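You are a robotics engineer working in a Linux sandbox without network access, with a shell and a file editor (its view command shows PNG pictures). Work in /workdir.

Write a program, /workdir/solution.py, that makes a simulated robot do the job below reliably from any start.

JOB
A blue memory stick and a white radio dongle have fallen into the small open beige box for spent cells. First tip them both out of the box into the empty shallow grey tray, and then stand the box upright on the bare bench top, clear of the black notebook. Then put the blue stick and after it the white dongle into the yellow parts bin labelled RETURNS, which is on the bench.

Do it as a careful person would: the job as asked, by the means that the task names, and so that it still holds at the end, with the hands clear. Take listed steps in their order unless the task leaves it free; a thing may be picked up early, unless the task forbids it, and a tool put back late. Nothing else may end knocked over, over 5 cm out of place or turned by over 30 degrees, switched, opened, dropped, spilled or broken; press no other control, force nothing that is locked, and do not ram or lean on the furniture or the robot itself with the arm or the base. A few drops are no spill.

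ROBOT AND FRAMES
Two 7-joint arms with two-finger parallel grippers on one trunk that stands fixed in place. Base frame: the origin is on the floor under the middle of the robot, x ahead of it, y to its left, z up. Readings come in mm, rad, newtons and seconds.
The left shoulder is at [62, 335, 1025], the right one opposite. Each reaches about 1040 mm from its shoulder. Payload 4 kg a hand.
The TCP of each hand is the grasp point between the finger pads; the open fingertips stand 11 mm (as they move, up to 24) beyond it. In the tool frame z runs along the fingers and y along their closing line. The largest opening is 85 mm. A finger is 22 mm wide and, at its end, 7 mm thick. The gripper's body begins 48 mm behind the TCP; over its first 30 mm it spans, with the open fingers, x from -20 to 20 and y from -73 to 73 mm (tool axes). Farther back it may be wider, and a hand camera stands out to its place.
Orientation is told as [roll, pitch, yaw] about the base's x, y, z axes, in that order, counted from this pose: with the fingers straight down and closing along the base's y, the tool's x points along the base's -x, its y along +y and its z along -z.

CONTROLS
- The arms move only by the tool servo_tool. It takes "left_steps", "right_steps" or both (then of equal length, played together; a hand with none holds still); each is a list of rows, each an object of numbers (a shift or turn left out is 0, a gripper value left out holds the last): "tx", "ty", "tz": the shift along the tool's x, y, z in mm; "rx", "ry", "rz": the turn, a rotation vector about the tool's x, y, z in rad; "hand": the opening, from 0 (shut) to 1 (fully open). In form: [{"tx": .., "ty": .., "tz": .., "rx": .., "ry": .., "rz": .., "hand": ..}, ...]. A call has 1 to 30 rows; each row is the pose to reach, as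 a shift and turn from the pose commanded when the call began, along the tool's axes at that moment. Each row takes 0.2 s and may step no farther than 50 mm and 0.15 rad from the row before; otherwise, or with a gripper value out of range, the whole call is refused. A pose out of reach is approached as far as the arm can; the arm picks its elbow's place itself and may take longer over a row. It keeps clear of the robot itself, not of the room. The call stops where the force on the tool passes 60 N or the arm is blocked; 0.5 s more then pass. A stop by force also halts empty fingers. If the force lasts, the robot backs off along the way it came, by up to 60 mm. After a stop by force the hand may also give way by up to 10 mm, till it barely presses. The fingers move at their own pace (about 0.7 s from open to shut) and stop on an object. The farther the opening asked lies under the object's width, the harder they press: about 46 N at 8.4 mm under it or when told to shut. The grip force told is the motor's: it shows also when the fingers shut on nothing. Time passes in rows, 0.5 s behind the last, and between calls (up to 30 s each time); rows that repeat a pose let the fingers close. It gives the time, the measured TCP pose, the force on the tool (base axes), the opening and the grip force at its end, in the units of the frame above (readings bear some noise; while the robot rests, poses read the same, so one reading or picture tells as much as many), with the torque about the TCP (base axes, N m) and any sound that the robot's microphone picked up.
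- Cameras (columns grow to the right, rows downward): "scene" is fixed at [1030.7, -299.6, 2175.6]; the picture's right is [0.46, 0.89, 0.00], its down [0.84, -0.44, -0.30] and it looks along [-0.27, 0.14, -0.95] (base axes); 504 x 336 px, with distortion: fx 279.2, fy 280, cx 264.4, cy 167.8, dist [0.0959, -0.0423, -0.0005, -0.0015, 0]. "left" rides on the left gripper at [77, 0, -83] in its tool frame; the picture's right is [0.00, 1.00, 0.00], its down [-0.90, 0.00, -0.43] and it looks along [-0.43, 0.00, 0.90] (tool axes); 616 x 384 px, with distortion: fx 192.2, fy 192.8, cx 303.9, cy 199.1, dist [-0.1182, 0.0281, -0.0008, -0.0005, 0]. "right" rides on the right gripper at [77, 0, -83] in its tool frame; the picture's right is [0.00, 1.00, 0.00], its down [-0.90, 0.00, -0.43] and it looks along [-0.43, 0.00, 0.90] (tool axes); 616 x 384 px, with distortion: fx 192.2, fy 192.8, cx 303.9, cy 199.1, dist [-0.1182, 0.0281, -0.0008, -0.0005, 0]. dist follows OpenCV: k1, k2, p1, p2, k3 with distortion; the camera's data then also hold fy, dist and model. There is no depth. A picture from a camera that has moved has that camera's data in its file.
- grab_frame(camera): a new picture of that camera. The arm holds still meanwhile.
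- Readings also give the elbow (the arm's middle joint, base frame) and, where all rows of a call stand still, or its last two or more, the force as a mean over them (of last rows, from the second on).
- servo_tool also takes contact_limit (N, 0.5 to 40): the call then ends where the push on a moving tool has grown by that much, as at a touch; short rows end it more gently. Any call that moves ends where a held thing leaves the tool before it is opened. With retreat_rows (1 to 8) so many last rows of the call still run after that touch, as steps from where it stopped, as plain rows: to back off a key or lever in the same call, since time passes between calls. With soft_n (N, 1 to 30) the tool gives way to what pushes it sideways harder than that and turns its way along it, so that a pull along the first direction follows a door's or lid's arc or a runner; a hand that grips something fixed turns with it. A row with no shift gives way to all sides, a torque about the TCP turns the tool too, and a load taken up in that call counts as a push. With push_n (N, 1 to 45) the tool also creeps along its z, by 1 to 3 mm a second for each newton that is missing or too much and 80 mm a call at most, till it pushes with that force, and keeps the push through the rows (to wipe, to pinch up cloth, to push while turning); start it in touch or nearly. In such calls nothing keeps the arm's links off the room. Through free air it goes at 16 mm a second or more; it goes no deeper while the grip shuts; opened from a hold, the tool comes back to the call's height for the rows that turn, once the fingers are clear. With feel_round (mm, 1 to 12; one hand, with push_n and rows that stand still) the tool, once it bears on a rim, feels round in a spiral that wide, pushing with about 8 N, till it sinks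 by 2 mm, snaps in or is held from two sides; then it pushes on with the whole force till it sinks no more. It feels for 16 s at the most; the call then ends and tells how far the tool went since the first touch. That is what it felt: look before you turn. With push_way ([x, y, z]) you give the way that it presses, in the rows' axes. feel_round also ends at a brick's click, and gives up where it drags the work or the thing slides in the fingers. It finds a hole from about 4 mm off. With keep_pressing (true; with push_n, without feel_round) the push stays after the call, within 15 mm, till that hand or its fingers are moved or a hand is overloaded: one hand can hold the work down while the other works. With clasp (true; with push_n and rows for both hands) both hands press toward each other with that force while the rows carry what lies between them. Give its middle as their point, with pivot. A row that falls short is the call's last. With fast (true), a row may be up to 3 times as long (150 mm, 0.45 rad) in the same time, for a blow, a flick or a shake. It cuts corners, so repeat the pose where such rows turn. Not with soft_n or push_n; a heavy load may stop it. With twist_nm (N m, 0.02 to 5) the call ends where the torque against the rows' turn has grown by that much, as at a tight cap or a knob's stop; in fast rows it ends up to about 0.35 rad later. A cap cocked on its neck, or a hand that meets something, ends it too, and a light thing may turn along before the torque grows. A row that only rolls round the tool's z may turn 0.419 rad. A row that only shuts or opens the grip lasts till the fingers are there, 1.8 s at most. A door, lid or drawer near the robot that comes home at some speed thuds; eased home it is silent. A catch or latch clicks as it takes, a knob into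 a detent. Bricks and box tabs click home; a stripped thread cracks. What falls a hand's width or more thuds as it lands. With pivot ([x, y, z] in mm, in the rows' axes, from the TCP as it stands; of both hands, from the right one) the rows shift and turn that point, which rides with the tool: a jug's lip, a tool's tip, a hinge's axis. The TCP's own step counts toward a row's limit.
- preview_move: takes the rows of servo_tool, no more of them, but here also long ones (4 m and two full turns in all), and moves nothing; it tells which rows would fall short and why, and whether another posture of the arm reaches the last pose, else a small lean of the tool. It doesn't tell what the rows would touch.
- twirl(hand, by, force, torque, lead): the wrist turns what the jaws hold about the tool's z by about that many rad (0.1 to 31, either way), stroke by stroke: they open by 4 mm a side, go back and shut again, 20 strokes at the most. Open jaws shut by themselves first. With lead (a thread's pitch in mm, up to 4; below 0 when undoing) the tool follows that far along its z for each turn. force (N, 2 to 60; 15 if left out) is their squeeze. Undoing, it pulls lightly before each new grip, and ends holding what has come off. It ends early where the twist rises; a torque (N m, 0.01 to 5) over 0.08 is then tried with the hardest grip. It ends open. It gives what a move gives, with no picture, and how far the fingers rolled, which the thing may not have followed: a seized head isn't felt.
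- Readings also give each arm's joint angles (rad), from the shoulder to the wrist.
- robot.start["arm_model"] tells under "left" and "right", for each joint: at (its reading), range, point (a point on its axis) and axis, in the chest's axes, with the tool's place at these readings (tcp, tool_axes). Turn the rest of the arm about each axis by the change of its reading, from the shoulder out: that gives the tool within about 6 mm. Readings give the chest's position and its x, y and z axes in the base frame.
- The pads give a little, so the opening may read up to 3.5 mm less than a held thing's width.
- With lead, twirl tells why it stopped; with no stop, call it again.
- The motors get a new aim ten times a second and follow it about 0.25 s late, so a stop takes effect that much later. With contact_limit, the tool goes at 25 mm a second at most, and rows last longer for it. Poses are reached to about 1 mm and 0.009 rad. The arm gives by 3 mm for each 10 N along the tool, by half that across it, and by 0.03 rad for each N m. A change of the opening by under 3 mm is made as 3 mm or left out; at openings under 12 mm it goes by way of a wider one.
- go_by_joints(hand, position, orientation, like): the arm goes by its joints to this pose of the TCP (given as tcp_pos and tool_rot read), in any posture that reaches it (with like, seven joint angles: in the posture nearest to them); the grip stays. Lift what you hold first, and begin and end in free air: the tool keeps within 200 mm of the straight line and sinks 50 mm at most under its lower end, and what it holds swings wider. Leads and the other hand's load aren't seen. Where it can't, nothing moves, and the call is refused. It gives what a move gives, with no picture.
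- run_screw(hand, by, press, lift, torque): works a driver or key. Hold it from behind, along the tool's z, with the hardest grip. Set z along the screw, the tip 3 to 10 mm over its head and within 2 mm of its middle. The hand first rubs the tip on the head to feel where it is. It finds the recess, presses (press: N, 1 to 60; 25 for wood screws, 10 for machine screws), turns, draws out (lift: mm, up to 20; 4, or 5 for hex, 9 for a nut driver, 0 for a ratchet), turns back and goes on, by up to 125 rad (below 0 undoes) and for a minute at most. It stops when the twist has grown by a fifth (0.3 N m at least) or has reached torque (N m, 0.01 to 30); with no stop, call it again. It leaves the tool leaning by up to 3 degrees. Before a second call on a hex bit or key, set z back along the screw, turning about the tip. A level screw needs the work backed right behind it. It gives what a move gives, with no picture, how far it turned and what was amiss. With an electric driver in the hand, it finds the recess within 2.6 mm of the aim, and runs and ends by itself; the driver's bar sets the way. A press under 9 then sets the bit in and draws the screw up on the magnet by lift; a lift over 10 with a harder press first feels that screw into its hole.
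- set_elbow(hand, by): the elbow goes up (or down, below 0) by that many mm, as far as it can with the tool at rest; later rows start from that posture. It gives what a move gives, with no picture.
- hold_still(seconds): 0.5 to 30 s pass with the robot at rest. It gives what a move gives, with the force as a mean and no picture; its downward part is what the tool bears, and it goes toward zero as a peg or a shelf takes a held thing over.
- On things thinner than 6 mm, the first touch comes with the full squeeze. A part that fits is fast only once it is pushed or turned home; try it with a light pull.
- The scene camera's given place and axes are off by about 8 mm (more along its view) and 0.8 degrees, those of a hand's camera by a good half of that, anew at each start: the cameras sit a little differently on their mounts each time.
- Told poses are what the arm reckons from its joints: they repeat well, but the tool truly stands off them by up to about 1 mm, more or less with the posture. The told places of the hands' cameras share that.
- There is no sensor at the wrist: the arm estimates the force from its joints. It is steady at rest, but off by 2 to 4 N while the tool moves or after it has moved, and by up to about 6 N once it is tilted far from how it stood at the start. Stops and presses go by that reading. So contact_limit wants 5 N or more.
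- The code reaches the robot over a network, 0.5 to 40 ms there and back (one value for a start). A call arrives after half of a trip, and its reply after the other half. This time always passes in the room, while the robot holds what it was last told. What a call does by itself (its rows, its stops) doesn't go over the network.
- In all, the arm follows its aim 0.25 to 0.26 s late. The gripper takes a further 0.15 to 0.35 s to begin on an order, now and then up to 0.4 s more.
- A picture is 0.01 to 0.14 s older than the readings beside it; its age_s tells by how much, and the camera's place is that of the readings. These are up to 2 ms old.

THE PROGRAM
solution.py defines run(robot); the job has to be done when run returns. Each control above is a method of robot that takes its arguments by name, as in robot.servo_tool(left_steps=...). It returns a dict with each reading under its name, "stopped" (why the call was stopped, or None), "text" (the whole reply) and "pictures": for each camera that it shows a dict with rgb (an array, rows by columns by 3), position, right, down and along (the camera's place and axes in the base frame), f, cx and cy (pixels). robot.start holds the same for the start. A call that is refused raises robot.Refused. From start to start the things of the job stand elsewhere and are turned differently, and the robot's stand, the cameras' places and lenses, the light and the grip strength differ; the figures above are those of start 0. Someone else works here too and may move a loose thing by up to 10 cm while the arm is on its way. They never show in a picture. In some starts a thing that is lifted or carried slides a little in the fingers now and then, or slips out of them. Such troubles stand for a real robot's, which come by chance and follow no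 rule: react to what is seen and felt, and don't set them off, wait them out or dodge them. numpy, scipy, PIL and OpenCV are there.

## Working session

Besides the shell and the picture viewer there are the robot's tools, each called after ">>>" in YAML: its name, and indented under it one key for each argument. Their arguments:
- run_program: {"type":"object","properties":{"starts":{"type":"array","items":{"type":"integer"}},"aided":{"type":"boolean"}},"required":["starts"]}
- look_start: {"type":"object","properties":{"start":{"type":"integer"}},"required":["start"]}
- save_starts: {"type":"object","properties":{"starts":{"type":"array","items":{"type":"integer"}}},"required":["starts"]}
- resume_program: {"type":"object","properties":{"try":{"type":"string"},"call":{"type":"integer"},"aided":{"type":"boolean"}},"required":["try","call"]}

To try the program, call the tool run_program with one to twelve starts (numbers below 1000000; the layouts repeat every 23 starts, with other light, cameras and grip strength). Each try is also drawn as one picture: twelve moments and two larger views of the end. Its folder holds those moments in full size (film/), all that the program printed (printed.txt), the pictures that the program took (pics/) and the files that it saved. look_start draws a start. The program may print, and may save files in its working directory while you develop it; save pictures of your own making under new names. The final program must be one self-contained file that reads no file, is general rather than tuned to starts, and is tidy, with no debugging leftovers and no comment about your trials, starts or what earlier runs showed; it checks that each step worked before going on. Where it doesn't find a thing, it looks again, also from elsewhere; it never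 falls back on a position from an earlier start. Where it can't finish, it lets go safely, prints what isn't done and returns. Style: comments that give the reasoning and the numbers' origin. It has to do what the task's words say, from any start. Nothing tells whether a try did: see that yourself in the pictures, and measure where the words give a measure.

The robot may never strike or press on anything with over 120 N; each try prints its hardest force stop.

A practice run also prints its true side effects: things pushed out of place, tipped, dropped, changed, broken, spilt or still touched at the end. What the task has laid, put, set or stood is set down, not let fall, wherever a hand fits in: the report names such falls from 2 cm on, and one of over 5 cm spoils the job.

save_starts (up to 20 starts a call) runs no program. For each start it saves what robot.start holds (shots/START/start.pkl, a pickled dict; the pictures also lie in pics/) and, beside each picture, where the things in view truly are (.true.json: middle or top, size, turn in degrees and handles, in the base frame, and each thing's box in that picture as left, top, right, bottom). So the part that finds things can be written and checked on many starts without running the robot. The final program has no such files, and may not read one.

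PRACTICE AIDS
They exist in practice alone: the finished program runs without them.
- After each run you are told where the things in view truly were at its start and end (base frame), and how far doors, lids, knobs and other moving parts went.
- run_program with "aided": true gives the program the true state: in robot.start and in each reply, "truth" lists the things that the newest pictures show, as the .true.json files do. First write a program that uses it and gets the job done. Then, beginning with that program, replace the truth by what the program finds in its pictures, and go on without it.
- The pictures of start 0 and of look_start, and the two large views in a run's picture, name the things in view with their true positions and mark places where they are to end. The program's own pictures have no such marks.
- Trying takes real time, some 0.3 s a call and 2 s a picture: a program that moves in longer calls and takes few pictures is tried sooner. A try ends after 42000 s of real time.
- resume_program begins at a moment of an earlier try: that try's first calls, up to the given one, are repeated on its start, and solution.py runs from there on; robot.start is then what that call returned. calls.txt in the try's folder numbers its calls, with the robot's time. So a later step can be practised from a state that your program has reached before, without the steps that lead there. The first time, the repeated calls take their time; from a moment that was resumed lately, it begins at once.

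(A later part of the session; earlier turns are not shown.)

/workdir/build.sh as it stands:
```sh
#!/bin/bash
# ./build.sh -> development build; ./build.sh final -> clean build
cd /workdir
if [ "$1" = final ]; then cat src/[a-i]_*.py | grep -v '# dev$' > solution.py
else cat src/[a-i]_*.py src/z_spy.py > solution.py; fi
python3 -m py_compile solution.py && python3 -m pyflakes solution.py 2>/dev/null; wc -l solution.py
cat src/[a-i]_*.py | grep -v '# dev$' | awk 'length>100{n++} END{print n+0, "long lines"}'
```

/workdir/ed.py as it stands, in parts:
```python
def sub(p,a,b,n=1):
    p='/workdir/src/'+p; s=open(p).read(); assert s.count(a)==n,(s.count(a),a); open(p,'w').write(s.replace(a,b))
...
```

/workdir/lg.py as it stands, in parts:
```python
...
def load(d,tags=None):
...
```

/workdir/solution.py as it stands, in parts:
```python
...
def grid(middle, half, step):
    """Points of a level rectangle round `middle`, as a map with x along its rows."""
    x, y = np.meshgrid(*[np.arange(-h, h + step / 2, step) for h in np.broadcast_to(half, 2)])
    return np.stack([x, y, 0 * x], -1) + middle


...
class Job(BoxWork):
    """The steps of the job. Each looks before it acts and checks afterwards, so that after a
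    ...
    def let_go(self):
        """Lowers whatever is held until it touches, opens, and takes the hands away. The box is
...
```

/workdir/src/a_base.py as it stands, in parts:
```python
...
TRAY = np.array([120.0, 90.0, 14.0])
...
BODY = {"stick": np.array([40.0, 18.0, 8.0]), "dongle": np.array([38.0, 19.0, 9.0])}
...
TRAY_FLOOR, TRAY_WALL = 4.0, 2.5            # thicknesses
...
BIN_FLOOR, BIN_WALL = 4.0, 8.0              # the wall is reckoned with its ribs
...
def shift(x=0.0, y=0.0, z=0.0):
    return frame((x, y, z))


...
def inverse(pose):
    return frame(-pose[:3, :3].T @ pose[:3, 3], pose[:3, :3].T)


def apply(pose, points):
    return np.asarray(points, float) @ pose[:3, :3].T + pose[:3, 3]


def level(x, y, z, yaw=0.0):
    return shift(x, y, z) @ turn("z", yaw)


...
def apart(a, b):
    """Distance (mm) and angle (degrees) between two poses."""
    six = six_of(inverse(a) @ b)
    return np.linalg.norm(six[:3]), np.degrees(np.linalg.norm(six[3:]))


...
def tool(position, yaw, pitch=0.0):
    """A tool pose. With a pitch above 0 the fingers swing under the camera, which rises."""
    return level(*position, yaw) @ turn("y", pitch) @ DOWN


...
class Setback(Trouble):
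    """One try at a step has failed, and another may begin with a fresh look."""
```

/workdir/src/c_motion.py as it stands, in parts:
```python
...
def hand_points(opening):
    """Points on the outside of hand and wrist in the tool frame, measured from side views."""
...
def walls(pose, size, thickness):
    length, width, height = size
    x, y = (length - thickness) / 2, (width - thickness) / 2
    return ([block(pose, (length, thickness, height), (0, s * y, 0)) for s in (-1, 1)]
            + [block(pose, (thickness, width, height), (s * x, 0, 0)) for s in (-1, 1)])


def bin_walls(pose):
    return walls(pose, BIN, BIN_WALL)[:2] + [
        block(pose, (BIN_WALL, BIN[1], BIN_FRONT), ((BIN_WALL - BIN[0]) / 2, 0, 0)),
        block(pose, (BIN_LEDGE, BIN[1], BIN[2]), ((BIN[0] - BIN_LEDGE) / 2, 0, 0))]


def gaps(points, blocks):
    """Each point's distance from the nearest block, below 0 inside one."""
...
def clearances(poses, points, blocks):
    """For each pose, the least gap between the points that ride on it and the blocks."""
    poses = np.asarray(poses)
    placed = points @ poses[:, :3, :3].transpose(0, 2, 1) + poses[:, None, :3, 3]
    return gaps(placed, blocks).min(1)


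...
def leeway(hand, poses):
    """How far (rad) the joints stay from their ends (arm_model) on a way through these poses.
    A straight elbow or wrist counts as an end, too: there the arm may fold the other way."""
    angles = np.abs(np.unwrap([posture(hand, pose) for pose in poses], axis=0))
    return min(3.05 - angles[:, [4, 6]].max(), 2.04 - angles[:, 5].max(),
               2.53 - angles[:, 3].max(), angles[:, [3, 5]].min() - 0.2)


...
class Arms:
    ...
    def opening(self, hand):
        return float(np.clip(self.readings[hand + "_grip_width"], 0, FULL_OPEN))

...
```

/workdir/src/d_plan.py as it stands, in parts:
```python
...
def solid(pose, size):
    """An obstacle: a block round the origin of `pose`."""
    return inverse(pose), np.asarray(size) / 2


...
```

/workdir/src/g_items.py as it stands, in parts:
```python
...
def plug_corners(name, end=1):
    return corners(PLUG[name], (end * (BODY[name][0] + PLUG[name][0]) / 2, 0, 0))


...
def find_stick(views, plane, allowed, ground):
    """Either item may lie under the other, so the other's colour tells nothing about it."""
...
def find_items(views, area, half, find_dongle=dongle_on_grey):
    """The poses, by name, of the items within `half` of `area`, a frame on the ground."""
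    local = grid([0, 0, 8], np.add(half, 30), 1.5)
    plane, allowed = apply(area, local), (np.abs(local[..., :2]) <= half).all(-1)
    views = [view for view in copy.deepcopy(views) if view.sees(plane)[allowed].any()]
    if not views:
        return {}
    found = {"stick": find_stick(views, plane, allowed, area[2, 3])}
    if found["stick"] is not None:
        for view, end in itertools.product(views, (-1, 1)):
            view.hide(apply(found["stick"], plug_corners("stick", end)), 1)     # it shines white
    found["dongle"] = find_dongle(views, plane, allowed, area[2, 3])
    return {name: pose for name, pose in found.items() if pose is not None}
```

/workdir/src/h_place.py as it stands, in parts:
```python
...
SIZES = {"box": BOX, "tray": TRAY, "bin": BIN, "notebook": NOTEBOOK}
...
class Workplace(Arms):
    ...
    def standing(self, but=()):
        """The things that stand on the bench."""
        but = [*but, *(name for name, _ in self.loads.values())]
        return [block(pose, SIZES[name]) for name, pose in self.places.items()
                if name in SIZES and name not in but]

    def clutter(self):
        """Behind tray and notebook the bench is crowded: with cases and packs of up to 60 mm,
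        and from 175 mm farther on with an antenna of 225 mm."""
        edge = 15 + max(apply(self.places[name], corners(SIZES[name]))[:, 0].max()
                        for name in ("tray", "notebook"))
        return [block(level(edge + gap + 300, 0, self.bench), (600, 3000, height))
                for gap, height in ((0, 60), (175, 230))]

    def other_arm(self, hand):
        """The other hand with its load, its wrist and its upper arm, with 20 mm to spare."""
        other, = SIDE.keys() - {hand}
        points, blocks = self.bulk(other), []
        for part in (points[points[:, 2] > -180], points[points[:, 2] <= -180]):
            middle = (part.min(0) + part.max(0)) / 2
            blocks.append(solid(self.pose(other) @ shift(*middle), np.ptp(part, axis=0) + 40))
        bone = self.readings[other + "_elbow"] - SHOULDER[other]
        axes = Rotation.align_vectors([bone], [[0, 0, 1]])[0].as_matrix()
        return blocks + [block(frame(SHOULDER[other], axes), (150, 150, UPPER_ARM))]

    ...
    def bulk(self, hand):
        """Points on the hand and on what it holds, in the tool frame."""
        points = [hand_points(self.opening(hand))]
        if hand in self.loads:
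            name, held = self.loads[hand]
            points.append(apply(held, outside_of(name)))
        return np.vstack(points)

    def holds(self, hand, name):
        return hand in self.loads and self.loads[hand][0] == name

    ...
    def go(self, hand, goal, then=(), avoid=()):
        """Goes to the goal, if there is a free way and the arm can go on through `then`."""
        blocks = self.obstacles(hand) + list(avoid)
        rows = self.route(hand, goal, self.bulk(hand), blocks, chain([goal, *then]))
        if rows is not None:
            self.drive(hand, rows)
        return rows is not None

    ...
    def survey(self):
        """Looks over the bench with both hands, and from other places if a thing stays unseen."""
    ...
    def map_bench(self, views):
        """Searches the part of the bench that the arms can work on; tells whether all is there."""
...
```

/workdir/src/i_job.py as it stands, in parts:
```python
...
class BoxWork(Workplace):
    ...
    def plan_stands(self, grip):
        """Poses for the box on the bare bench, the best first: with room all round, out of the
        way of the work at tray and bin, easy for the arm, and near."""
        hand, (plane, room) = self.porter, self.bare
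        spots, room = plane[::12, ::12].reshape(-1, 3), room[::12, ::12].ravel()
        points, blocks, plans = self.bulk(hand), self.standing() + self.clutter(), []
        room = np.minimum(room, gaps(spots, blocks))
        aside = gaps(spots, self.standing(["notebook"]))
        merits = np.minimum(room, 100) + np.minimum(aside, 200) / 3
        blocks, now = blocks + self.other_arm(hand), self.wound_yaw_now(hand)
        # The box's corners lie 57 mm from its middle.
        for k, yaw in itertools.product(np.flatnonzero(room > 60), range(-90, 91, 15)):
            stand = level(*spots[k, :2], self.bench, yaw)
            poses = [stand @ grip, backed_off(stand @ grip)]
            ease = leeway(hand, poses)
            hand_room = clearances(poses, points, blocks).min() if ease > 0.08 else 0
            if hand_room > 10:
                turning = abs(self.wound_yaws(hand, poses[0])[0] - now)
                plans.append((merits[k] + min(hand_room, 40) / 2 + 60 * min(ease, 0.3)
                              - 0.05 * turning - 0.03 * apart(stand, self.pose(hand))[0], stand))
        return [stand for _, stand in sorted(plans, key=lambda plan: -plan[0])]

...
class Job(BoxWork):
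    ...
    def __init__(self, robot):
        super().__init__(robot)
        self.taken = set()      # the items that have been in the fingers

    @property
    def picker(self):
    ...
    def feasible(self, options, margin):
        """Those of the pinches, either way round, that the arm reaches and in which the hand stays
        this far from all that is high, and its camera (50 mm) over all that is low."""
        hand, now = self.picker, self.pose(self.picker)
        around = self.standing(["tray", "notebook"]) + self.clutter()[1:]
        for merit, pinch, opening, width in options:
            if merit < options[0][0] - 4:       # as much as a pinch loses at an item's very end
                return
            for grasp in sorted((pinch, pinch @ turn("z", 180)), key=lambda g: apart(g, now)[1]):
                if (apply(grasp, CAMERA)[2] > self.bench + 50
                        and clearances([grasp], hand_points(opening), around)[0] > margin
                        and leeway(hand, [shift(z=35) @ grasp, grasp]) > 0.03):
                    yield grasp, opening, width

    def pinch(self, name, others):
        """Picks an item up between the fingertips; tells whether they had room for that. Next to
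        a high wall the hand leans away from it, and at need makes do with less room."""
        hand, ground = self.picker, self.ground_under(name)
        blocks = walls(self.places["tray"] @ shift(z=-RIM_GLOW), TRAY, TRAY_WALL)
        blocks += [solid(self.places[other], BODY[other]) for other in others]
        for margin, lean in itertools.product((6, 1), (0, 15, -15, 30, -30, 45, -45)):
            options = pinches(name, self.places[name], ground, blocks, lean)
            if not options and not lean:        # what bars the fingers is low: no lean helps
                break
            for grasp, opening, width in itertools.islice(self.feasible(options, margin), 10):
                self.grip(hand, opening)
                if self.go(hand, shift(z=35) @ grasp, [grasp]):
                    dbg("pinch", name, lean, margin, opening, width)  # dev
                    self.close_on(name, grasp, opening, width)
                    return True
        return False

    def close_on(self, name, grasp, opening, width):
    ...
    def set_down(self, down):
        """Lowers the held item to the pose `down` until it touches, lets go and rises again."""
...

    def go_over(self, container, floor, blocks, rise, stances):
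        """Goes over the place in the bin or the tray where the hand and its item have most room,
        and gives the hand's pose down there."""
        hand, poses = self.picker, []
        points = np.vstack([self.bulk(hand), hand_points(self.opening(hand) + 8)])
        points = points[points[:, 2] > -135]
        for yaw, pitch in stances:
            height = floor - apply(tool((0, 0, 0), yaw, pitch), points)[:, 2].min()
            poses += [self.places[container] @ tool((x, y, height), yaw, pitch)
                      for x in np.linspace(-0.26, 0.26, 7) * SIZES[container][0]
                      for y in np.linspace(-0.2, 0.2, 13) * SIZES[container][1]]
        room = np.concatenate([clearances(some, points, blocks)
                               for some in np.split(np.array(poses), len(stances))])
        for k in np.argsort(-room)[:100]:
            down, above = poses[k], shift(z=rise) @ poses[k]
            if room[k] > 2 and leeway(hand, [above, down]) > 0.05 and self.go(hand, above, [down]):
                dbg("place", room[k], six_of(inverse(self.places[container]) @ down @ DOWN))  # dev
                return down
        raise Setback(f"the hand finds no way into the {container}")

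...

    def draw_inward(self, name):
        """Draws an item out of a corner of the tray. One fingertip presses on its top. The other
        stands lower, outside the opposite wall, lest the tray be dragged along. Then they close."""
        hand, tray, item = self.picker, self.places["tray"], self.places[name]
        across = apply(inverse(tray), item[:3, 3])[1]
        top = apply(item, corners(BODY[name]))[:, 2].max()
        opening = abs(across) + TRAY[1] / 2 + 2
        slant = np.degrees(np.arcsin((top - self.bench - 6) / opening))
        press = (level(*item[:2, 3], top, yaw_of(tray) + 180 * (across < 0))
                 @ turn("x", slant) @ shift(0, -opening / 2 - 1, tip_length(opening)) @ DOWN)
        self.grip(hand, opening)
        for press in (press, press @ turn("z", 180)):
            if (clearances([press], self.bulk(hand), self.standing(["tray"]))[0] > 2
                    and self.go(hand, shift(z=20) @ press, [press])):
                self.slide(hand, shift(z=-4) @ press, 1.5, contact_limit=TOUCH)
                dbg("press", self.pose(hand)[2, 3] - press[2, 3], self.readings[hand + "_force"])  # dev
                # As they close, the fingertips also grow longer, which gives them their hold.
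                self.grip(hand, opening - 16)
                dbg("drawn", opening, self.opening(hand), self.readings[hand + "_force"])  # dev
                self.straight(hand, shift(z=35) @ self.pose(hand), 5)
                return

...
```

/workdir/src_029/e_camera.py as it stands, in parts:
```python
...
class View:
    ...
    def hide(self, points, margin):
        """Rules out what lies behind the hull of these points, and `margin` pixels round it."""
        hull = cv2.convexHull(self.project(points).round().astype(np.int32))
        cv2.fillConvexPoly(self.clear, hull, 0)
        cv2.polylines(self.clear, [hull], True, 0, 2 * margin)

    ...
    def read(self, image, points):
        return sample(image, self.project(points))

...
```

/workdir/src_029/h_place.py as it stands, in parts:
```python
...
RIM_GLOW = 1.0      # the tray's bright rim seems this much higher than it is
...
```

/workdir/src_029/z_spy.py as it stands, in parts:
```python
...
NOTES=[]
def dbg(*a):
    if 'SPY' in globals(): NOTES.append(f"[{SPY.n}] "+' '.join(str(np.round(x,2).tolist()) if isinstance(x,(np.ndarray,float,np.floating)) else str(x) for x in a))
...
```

View /workdir/m1.png

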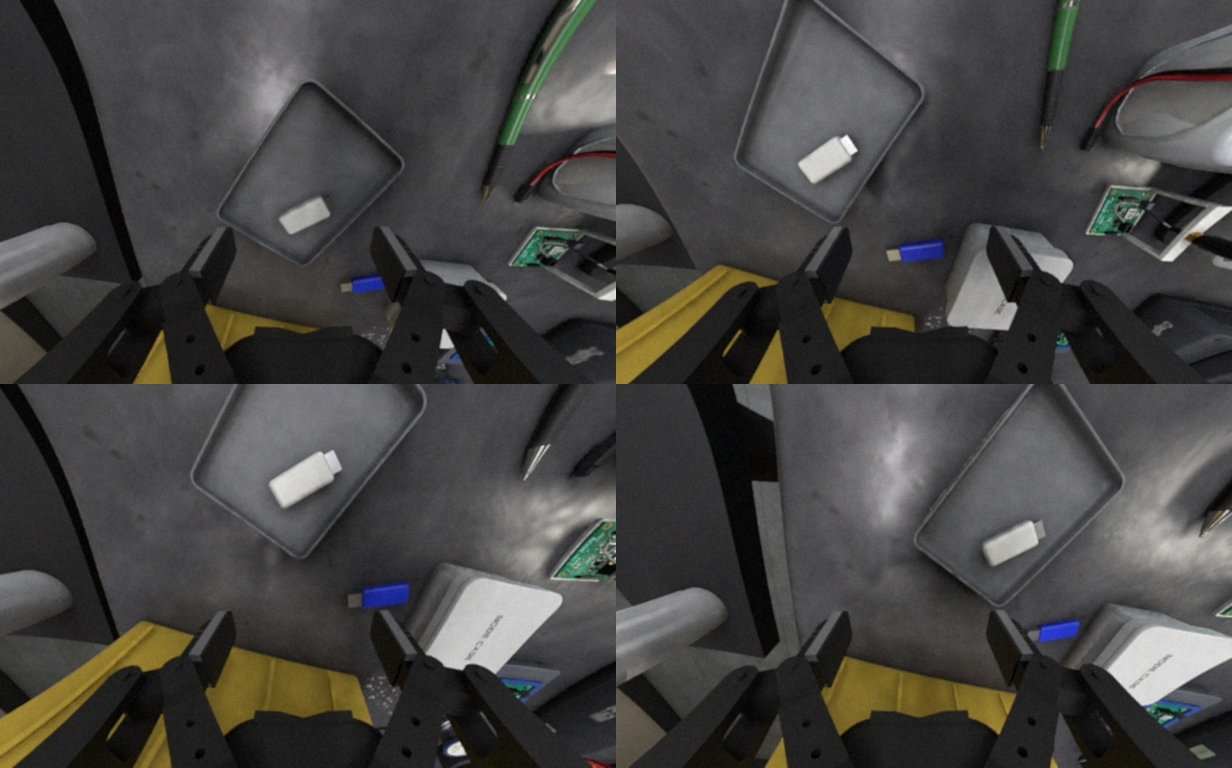

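```bash
cd /workdir && grep -h "stick strength" runs/030_start119/notes.txt | tr '\n' ' '; python3 - <<'EOF'
from ed import *
sub('g_items.py','''    found = {"stick": find_stick(views, plane, allowed, area[2, 3])}
    if found["stick"] is not None:
        for view, end in itertools.product(views, (-1, 1)):
            view.hide(apply(found["stick"], plug_corners("stick", end)), 1)     # it shines white
    found["dongle"] = find_dongle(views, plane, allowed, area[2, 3])
    return {name: pose for name, pose in found.items() if pose is not None}
''','''    found = {}
    for name, find in (("stick", find_stick), ("dongle", find_dongle)):
        pose = find(views, plane, allowed, area[2, 3])
        # A fit that ends well outside the area was drawn by something that it could not reach.
        if pose is not None and (np.abs(apply(inverse(area), pose[:3, 3])[:2]) < half + 12).all():
            found[name] = pose
            for view, end in itertools.product(views, (-1, 1)):
                view.hide(apply(pose, plug_corners(name, end)), 1)      # a plug shines white
    return found
''')
s=open('src/i_job.py').read()
a=s.index('    def go_over(self, container'); b=s.index('    def draw_inward(')
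s=s[:a]+'''    def spots_in(self, container, floor):
        """Frames on the middle part of the bin's or the tray's floor."""
        return [self.places[container] @ shift(x, y, floor)
                for x in np.linspace(-0.26, 0.26, 7) * SIZES[container][0]
                for y in np.linspace(-0.2, 0.2, 13) * SIZES[container][1]]

    def go_over(self, spots, stances, blocks, rise):
        """Goes over that spot at which the hand and its item have most room, and gives the hand's
        pose down there; None if they have room at none."""
        hand, poses, rooms = self.picker, [], []
        points = np.vstack([self.bulk(hand), hand_points(self.opening(hand) + 8)])
        points = points[points[:, 2] > -135]
        for yaw, pitch in stances:
            height = -apply(tool((0, 0, 0), yaw, pitch), points)[:, 2].min()
            poses += [spot @ tool((0, 0, height), yaw, pitch) for spot in spots]
            rooms += list(clearances(poses[-len(spots):], points, blocks))
        for k in np.argsort(rooms)[::-1][:100]:
            down, above = poses[k], shift(z=rise) @ poses[k]
            if rooms[k] > 2 and leeway(hand, [above, down]) > 0.05 and self.go(hand, above, [down]):
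                dbg("place", rooms[k], down[:3, 3])  # dev
                return down
        return None

    def go_over_bin(self):
        """The hand is wider than the bin and its camera stands far out, so it fits in only when
        it is turned askew and pitched a little."""
        blocks = bin_walls(self.places["bin"])
        if self.holds(self.picker, "dongle"):
            blocks.append(solid(self.places["stick"], BODY["stick"] + [30, 10, 20]))
        stances = itertools.product((50, 65, 115, 130, 230, 245, 295, 310), (8, 14))
        down = self.go_over(self.spots_in("bin", BIN_FLOOR), stances, blocks, 140)
        if down is None:
            raise Setback("the hand finds no way into the bin")
        return down

    def lay_aside(self, other):
        """Lays the held item down well away from the other one: in the tray, or else on the bare
        bench near it."""
        tray = self.places["tray"]
        blocks = walls(tray, TRAY, TRAY_WALL) + self.standing(["tray"])
        blocks.append(solid(self.places[other], BODY[other] + 10))
        spots, room = self.bare_spots()
        near = sorted(spots[room > 45], key=lambda spot: np.linalg.norm(spot - tray[:3, 3]))[:60]
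        for spots in filter(None, (self.spots_in("tray", TRAY_FLOOR - RIM_GLOW),
                                   [level(*spot[:2], self.bench) for spot in near])):
            down = self.go_over(spots, [(yaw, 0) for yaw in range(0, 360, 30)], blocks, 40)
            if down is not None:
                return self.set_down(down)
        raise Setback(f"the hand finds no place away from the {other}")

'''+s[b:]
open('src/i_job.py','w').write(s)
sub('i_job.py','''        hand, (plane, room) = self.porter, self.bare
        spots, room = plane[::12, ::12].reshape(-1, 3), room[::12, ::12].ravel()
        points, blocks, plans = self.bulk(hand), self.standing() + self.clutter(), []
        room = np.minimum(room, gaps(spots, blocks))
        aside =''','''        hand, (spots, room) = self.porter, self.bare_spots()
        points, blocks, plans = self.bulk(hand), self.standing() + self.clutter(), []
        aside =''')
sub('h_place.py','''    def other_arm(self, hand):''','''    def bare_spots(self):
        """Points of the bench 18 mm apart, and how far the bench is bare round each."""
        plane, room = self.bare
        spots, room = plane[::12, ::12].reshape(-1, 3), room[::12, ::12].ravel()
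        return spots, np.minimum(room, gaps(spots, self.standing() + self.clutter()))

    def other_arm(self, hand):''')
sub('i_job.py','''        self.taken = set()      # the items that have been in the fingers
''','''        self.taken = set()      # the items that have been in the fingers
        self.failed = []        # the pinches that have failed since the last good one
''')
sub('i_job.py','''                return
            for grasp in sorted((pinch,''','''                return
            if any(apart(pinch, bad)[0] < 6 and abs(pinch[:3, 1] @ bad[:3, 1]) > 0.9
                   for bad in self.failed):
                continue
            for grasp in sorted((pinch,''')
sub('i_job.py','''                    self.close_on(name, grasp, opening, width)
                    return True
''','''                    self.failed.append(grasp)
                    self.close_on(name, grasp, opening, width)
                    self.failed.clear()
                    return True
''')
sub('i_job.py','''        """Those of the pinches, either way round, that the arm reaches and in which the hand stays
        this far from all that is high, and its camera (50 mm) over all that is low."""''','''        """The pinches, either way round, that are unlike the failed ones, that the arm reaches,
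        and in which the hand stays this far from what is high and its camera over what is low."""''')
EOF
./build.sh; python3 - <<'EOF'
import una,numpy as np
for s in (128,130):
    j,v=una.survey(f'runs/033_start{s}'); j.map_bench(v)
    import pickle; pickle.dump((j.mounts,j.places,j.bench,(j.bare[0].astype(np.float32),j.bare[1].astype(np.float32))),open(f'/tmp/state{s}.pkl','wb'))
EOF
grep -n "self.grip(hand, opening)" src/i_job.py
```

```text
[89] stick strength 0.56 [128] stick strength 0.55 [148] stick strength 0.42 [163] stick strength 0.0 [183] stick strength 0.39 [201] stick strength 0.0 [206] stick strength 0.38 [215] stick strength 0.0 [224] stick strength 0.0 [233] stick strength 0.0 [242] stick strength 0.0 [252] stick strength 0.0 1864 solution.py
0 long lines
340:                self.grip(hand, opening)
366:            self.grip(hand, opening)
451:        self.grip(hand, opening)
```

```bash
cd /workdir && cat > mkstub.py <<'EOF'
# python3 mkstub.py START 'python statements' : dev build + a stub that restores the survey's state
import sys,pickle,zlib,base64,os,numpy as np
s=sys.argv[1]; m,p,b,(plane,room)=pickle.load(open(f'/tmp/state{s}.pkl','rb'))
blob=base64.b64encode(zlib.compress(pickle.dumps((m,p,b,plane[0,0],np.minimum(room,250).astype(np.uint8))))).decode()
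os.system('./build.sh >/dev/null')
body='\n'.join('        '+l for l in sys.argv[2].split('\n'))
open('solution.py','a').write(f'''
def _run(robot):
    import zlib,base64
    job=Job(robot); job.poured=True
    job.mounts,job.places,job.bench,c,room=_pk.loads(zlib.decompress(base64.b64decode("{blob}")))
    job.bare=grid(c+[330,480,0],(330,480),1.5),room.astype(float)
    try:
{body}
        print('done')
    except Trouble as t: print('TROUBLE',t)
    job.let_go()
    print('\\n'.join(n[:100] for n in NOTES if not any(k in n for k in ('sag','raised','strength','SEE','see tray','see bin','binfit'))))
''')
EOF
python3 mkstub.py 128 "job.places['box']=level(465,347,910,-90)
job.persist(job.put_in_bin,'stick'); job.persist(job.put_in_bin,'dongle')"
```

```text
(no output)
```

>>> resume_program:
  try: "033_start128"
  call: 111
  aided: true

```text
start 128: the program ran to its end; ended at 392 s after 110 calls; force stops 0; side effects: none; picture: runs/034_start128/film.png
truly, at the start (base frame, mm): spent cell box middle [480.0, 150.0, 953.0], turned 0.0 degrees; flashed board tray middle [469.0, -36.0, 917.0], turned 60.0 degrees; bench top top [630.0, -140.0, 910.0], turned -90.0 degrees; parts bin middle [470.0, -453.0, 972.0], turned 45.0 degrees; radio dongle middle [476.0, 150.0, 939.0], turned -90.0 degrees; notebook middle [490.0, 160.0, 916.0], turned -90.0 degrees; case lid middle [645.0, -200.0, 945.0], turned -90.0 degrees; field case middle [645.0, -200.0, 927.0], turned -90.0 degrees; pen middle [630.0, -20.0, 915.0], turned -78.0 degrees
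truly, at the end (base frame, mm): spent cell box middle [465.0, 347.0, 940.0], turned -90.0 degrees; flashed board tray middle [469.0, -36.0, 917.0], turned 60.0 degrees; bench top top [630.0, -140.0, 910.0], turned -90.0 degrees; memory stick middle [488.0, -499.0, 918.0], turned -5.0 degrees; parts bin middle [470.0, -453.0, 972.0], turned 45.0 degrees; radio dongle middle [424.0, -435.0, 918.0], turned 95.0 degrees; microfibre cloth middle [563.0, 608.0, 921.0], its own corners [[453.0, 701.0, 922.0], [468.0, 504.0, 921.0], [666.0, 518.0, 921.0], [651.0, 715.0, 921.0]], 100% lying open; soldering iron middle [670.0, -621.0, 949.0], turned -90.0 degrees; iron rest middle [670.0, -638.0, 937.0], turned -90.0 degrees; iron cord middle [732.0, -556.0, 917.0]; mug middle [750.0, 540.0, 967.0], turned 110.0 degrees; laptop enter key middle [533.0, 953.0, 948.0], slid to -0.0 (shut 0.0, open 2.0); laptop backspace key middle [570.0, 951.0, 948.0], slid to -0.0 (shut 0.0, open 2.0); laptop delete key middle [588.0, 943.0, 948.0], slid to -0.0 (shut 0.0, open 2.0); radio board middle [682.0, 392.0, 918.0], turned -88.0 degrees
truly, parts that move: laptop enter key slides from 0 (shut) to 2 (open) mm: -0 at the start, -0 to -0 on the way, -0 at the end; laptop backspace key slides from 0 (shut) to 2 (open) mm: -0 at the start, -0 to -0 on the way, -0 at the end; laptop delete key slides from 0 (shut) to 2 (open) mm: -0 at the start, -0 to -0 on the way, -0 at the end; analyser switch turns from -12 (shut) to 12 (open) degrees: -12 at the start, -12 to -12 on the way, -12 at the end; top bench drawer slides from 0 (shut) to 380 (open) mm: 0 at the start, 0 to 0 on the way, 0 at the end; mode dial turns from -55 (shut) to 55 (open) degrees: -55 at the start, -55 to -55 on the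 way, -55 at the end; sweep button slides from 0 (shut) to 2 (open) mm: -0 at the start, -0 to -0 on the way, -0 at the end
done
[15] see stick [-0.27, 0.03, -1.53] slope/roll [0.0, -0.0] [914.0, 922.0]
[15] see dongle [-0.15, -0.02, -0.83] slope/roll [0.0, -0.0] [922.0, 931.0]
[18] pinch dongle 0 6 32.01 19.01
[21] closed 15.51 19.2 17.0
[24] place 98.63 [554.79, -217.14, 937.92]
[26] down -0.62
[38] see stick [-0.21, -0.49, 0.2] slope/roll [-0.0, -0.0] [914.0, 922.0]
[41] pinch stick 0 6 31.0 18.0
[44] closed 14.5 18.0 16.9
[47] place 9.91 [487.85, -493.01, 947.3]
[50] down -4.3
[58] see stick [-0.82, 1.49, 0.03] slope/roll [0.0, -0.0] [914.0, 922.0]
[78] see stick [-0.57, 1.36, -1.33] slope/roll [-0.0, -0.0] [914.0, 922.0]
[87] see dongle [-0.28, 1.21, -0.38] slope/roll [0.0, -0.0] [910.0, 919.0]
[90] pinch dongle 0 6 32.01 19.01
[93] closed 15.51 18.8 17.6
[96] place 10.42 [430.08, -434.22, 946.43]
[100] down -2.33
[108] see stick [0.23, 0.66, -1.04] slope/roll [-1.0, 1.0] [914.0, 922.0]
[108] see dongle [3.56, 1.22, 0.13] slope/roll [0.0, 0.0] [914.0, 923.0]
```

```bash
cd /workdir && python3 mkstub.py 130 "job.places['box']=level(498,397,910,-75); job.taken={'stick'}; job.places['stick']=level(*job.pose('right')[:2,3],910); job.rest('right')
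job.persist(job.put_in_bin,'stick')"
```

```text
(no output)
```

>>> resume_program:
  try: "033_start130"
  call: 134
  aided: true

```text
start 130: the program ran to its end; ended at 342 s after 53 calls; force stops 0; side effects: none; picture: runs/035_start130/film.png
truly, at the start (base frame, mm): spent cell box middle [530.0, 200.0, 953.0], turned 0.0 degrees; flashed board tray middle [541.0, -50.0, 917.0], turned -118.0 degrees; bench top top [680.0, -90.0, 910.0], turned -90.0 degrees; memory stick middle [528.0, 200.0, 931.0], turned -90.0 degrees; parts bin middle [512.0, -297.0, 972.0], turned 81.0 degrees; radio dongle middle [526.0, 200.0, 939.0], turned -90.0 degrees; notebook middle [540.0, 210.0, 916.0], turned -90.0 degrees; case lid middle [695.0, -150.0, 945.0], turned -90.0 degrees
truly, at the end (base frame, mm): spent cell box middle [498.0, 397.0, 940.0], turned -75.0 degrees; flashed board tray middle [541.0, -50.0, 917.0], turned -118.0 degrees; bench top top [680.0, -90.0, 910.0], turned -90.0 degrees; memory stick middle [579.0, -289.0, 918.0], turned -49.0 degrees; parts bin middle [512.0, -297.0, 973.0], turned 81.0 degrees; radio dongle middle [544.0, -72.0, 918.0], turned 129.0 degrees; microfibre cloth middle [613.0, 658.0, 921.0], its own corners [[503.0, 751.0, 922.0], [518.0, 554.0, 921.0], [716.0, 568.0, 921.0], [701.0, 765.0, 921.0]], 100% lying open; soldering iron middle [720.0, -571.0, 949.0], turned -90.0 degrees; iron rest middle [720.0, -588.0, 937.0], turned -90.0 degrees; radio board middle [732.0, 442.0, 918.0], turned -88.0 degrees
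truly, parts that move: flash button slides from 0 (shut) to 2 (open) mm: -0 at the start, -0 to -0 on the way, -0 at the end; start button slides from 0 (shut) to 2 (open) mm: -0 at the start, -0 to -0 on the way, -0 at the end; sweep button slides from 0 (shut) to 2 (open) mm: -0 at the start, -0 to -0 on the way, -0 at the end; analyser switch turns from -12 (shut) to 12 (open) degrees: -12 at the start, -12 to -12 on the way, -12 at the end; top bench drawer slides from 0 (shut) to 380 (open) mm: 0 at the start, 0 to 0 on the way, 0 at the end
done
[17] see dongle [0.07, -1.0, -0.91] slope/roll [-0.0, 0.0] [914.0, 923.0]
[31] see stick [-0.11, -1.3, 0.49] slope/roll [-1.0, -0.0] [910.0, 918.0]
[34] pinch stick 0 6 31.04 18.04
[37] closed 14.54 18.2 19.2
[40] place 9.89 [574.27, -292.88, 947.28]
[43] down -4.38
[51] see stick [-2.83, 0.27, 2.8] slope/roll [0.0, 24.0] [914.0, 922.0]
```

```bash
cd /workdir && python3 - <<'EOF'
import glob,re,pickle,numpy as np,collections
N={'box':'spent cell box','tray':'flashed board tray','bin':'parts bin','notebook':'notebook'}
tot=0; S=[]
for d in sorted(glob.glob('runs/01[05-9]_*')+glob.glob('runs/02[0-4]_*')+glob.glob('runs/030_*')):
    try: L=[e for e in pickle.load(open(d+'/log.pkl','rb')) if 'truth' in e]
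    except: continue
    tot+=1
    for k,n in N.items():
        last=None
        for e in L:
            if k=='box' and e['tag'] in('held',): break
            if n in e['seen']:
                c=np.array(e['seen'][n]['centre'])
                if last is not None and np.hypot(*(c-last[0])[:2])>20: print(d[5:],k,last[1],'->',e['n'],e['tag'],(c-last[0]).round())
                last=c,(e['n'],e['tag'])
    for l in open(d+'/notes.txt'):
        if ' slip box' in l: S.append(d[5:]+' '+l.strip()[:70])
print(tot); print('\n'.join(S))
EOF
```

```text
016_start49 bin (86, 'held') -> 87 held [ -1. -36.   1.]
022_start71 tray (44, 'held') -> 46 tray [-16. -22.   0.]
87
015_start44 [78] slip box [552.79, 374.54, 1014.25] 37.22 59.2
015_start45 [79] slip box [535.99, 318.92, 1024.46] 33.09 60.8
016_start52 [48] slip box [509.49, 81.22, 964.74] 22.78 61.2
019_start54 [78] slip box [463.85, 396.63, 945.43] 0.13 61.2
021_start71 [83] slip box [508.87, 244.53, 948.14] 0.41 60.8
023_start71 [98] slip box [504.15, 347.04, 946.62] 0.22 58.9
024_start90 [47] slip box [529.38, 249.61, 922.22] 0.37 70.5
024_start93 [98] slip box [546.05, 448.54, 949.96] 0.19 61.2
024_start94 [51] slip box [539.84, 63.57, 970.54] 23.35 60.8
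```

```bash
cd /workdir && python3 - <<'EOF'
from dev import *
ims=[]
for d in ('runs/024_start85','runs/024_start88','runs/024_start91'):
    L=lg.load(d,tags=['held']); n=[int(l[1:l.index(']')]) for l in open(d+'/notes.txt') if '] pour ' in l][0]
    es=[e for e in L if e['tag']=='held' and e['pics'] and e['n']>n][:2]
    ims.append(np.hstack([list(e['pics'].values())[0]['rgb'] for e in es]))
cv2.imwrite('m1.png',cv2.resize(np.vstack(ims),None,fx=0.8,fy=0.8,interpolation=cv2.INTER_AREA)[...,::-1])
EOF
```

```text
(no output)
```

View /workdir/m1.png

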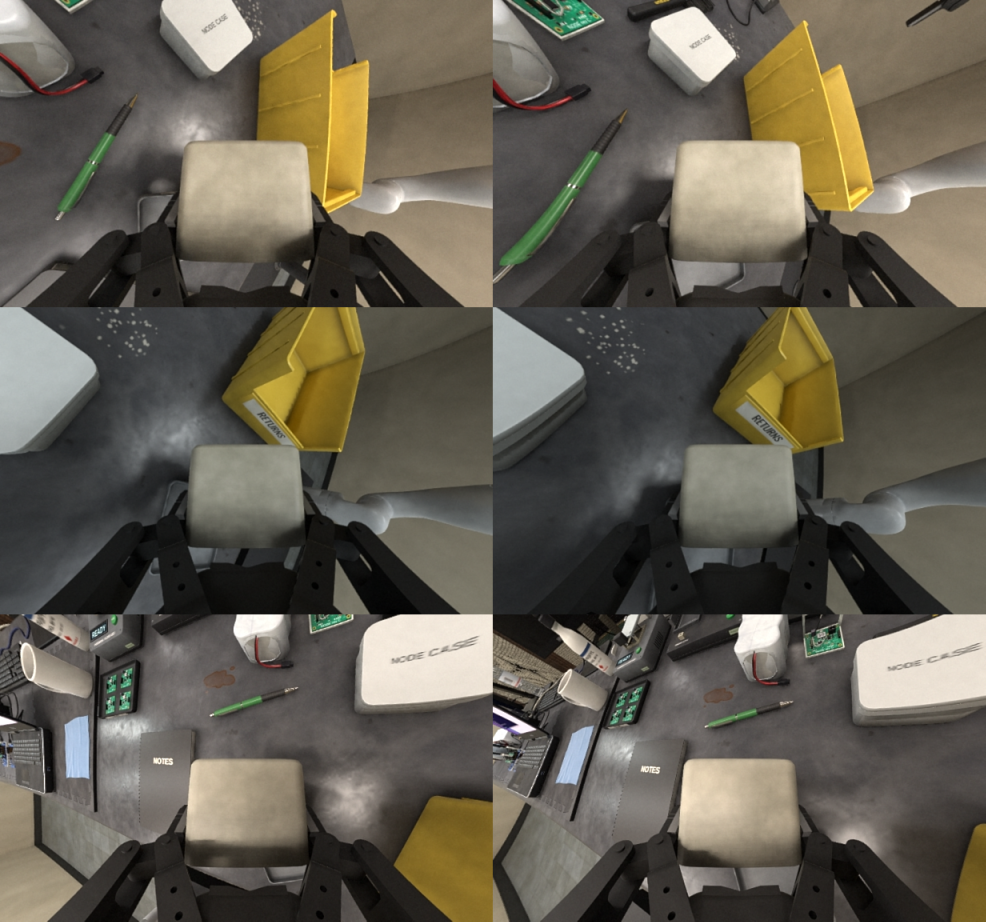

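```bash
cd /workdir && ./build.sh final && cp solution.py final_036.py && grep -c -i "dbg\|SPY\|_tb\|truth\|pickle" solution.py
```

```text
1783 solution.py
0 long lines
0
```

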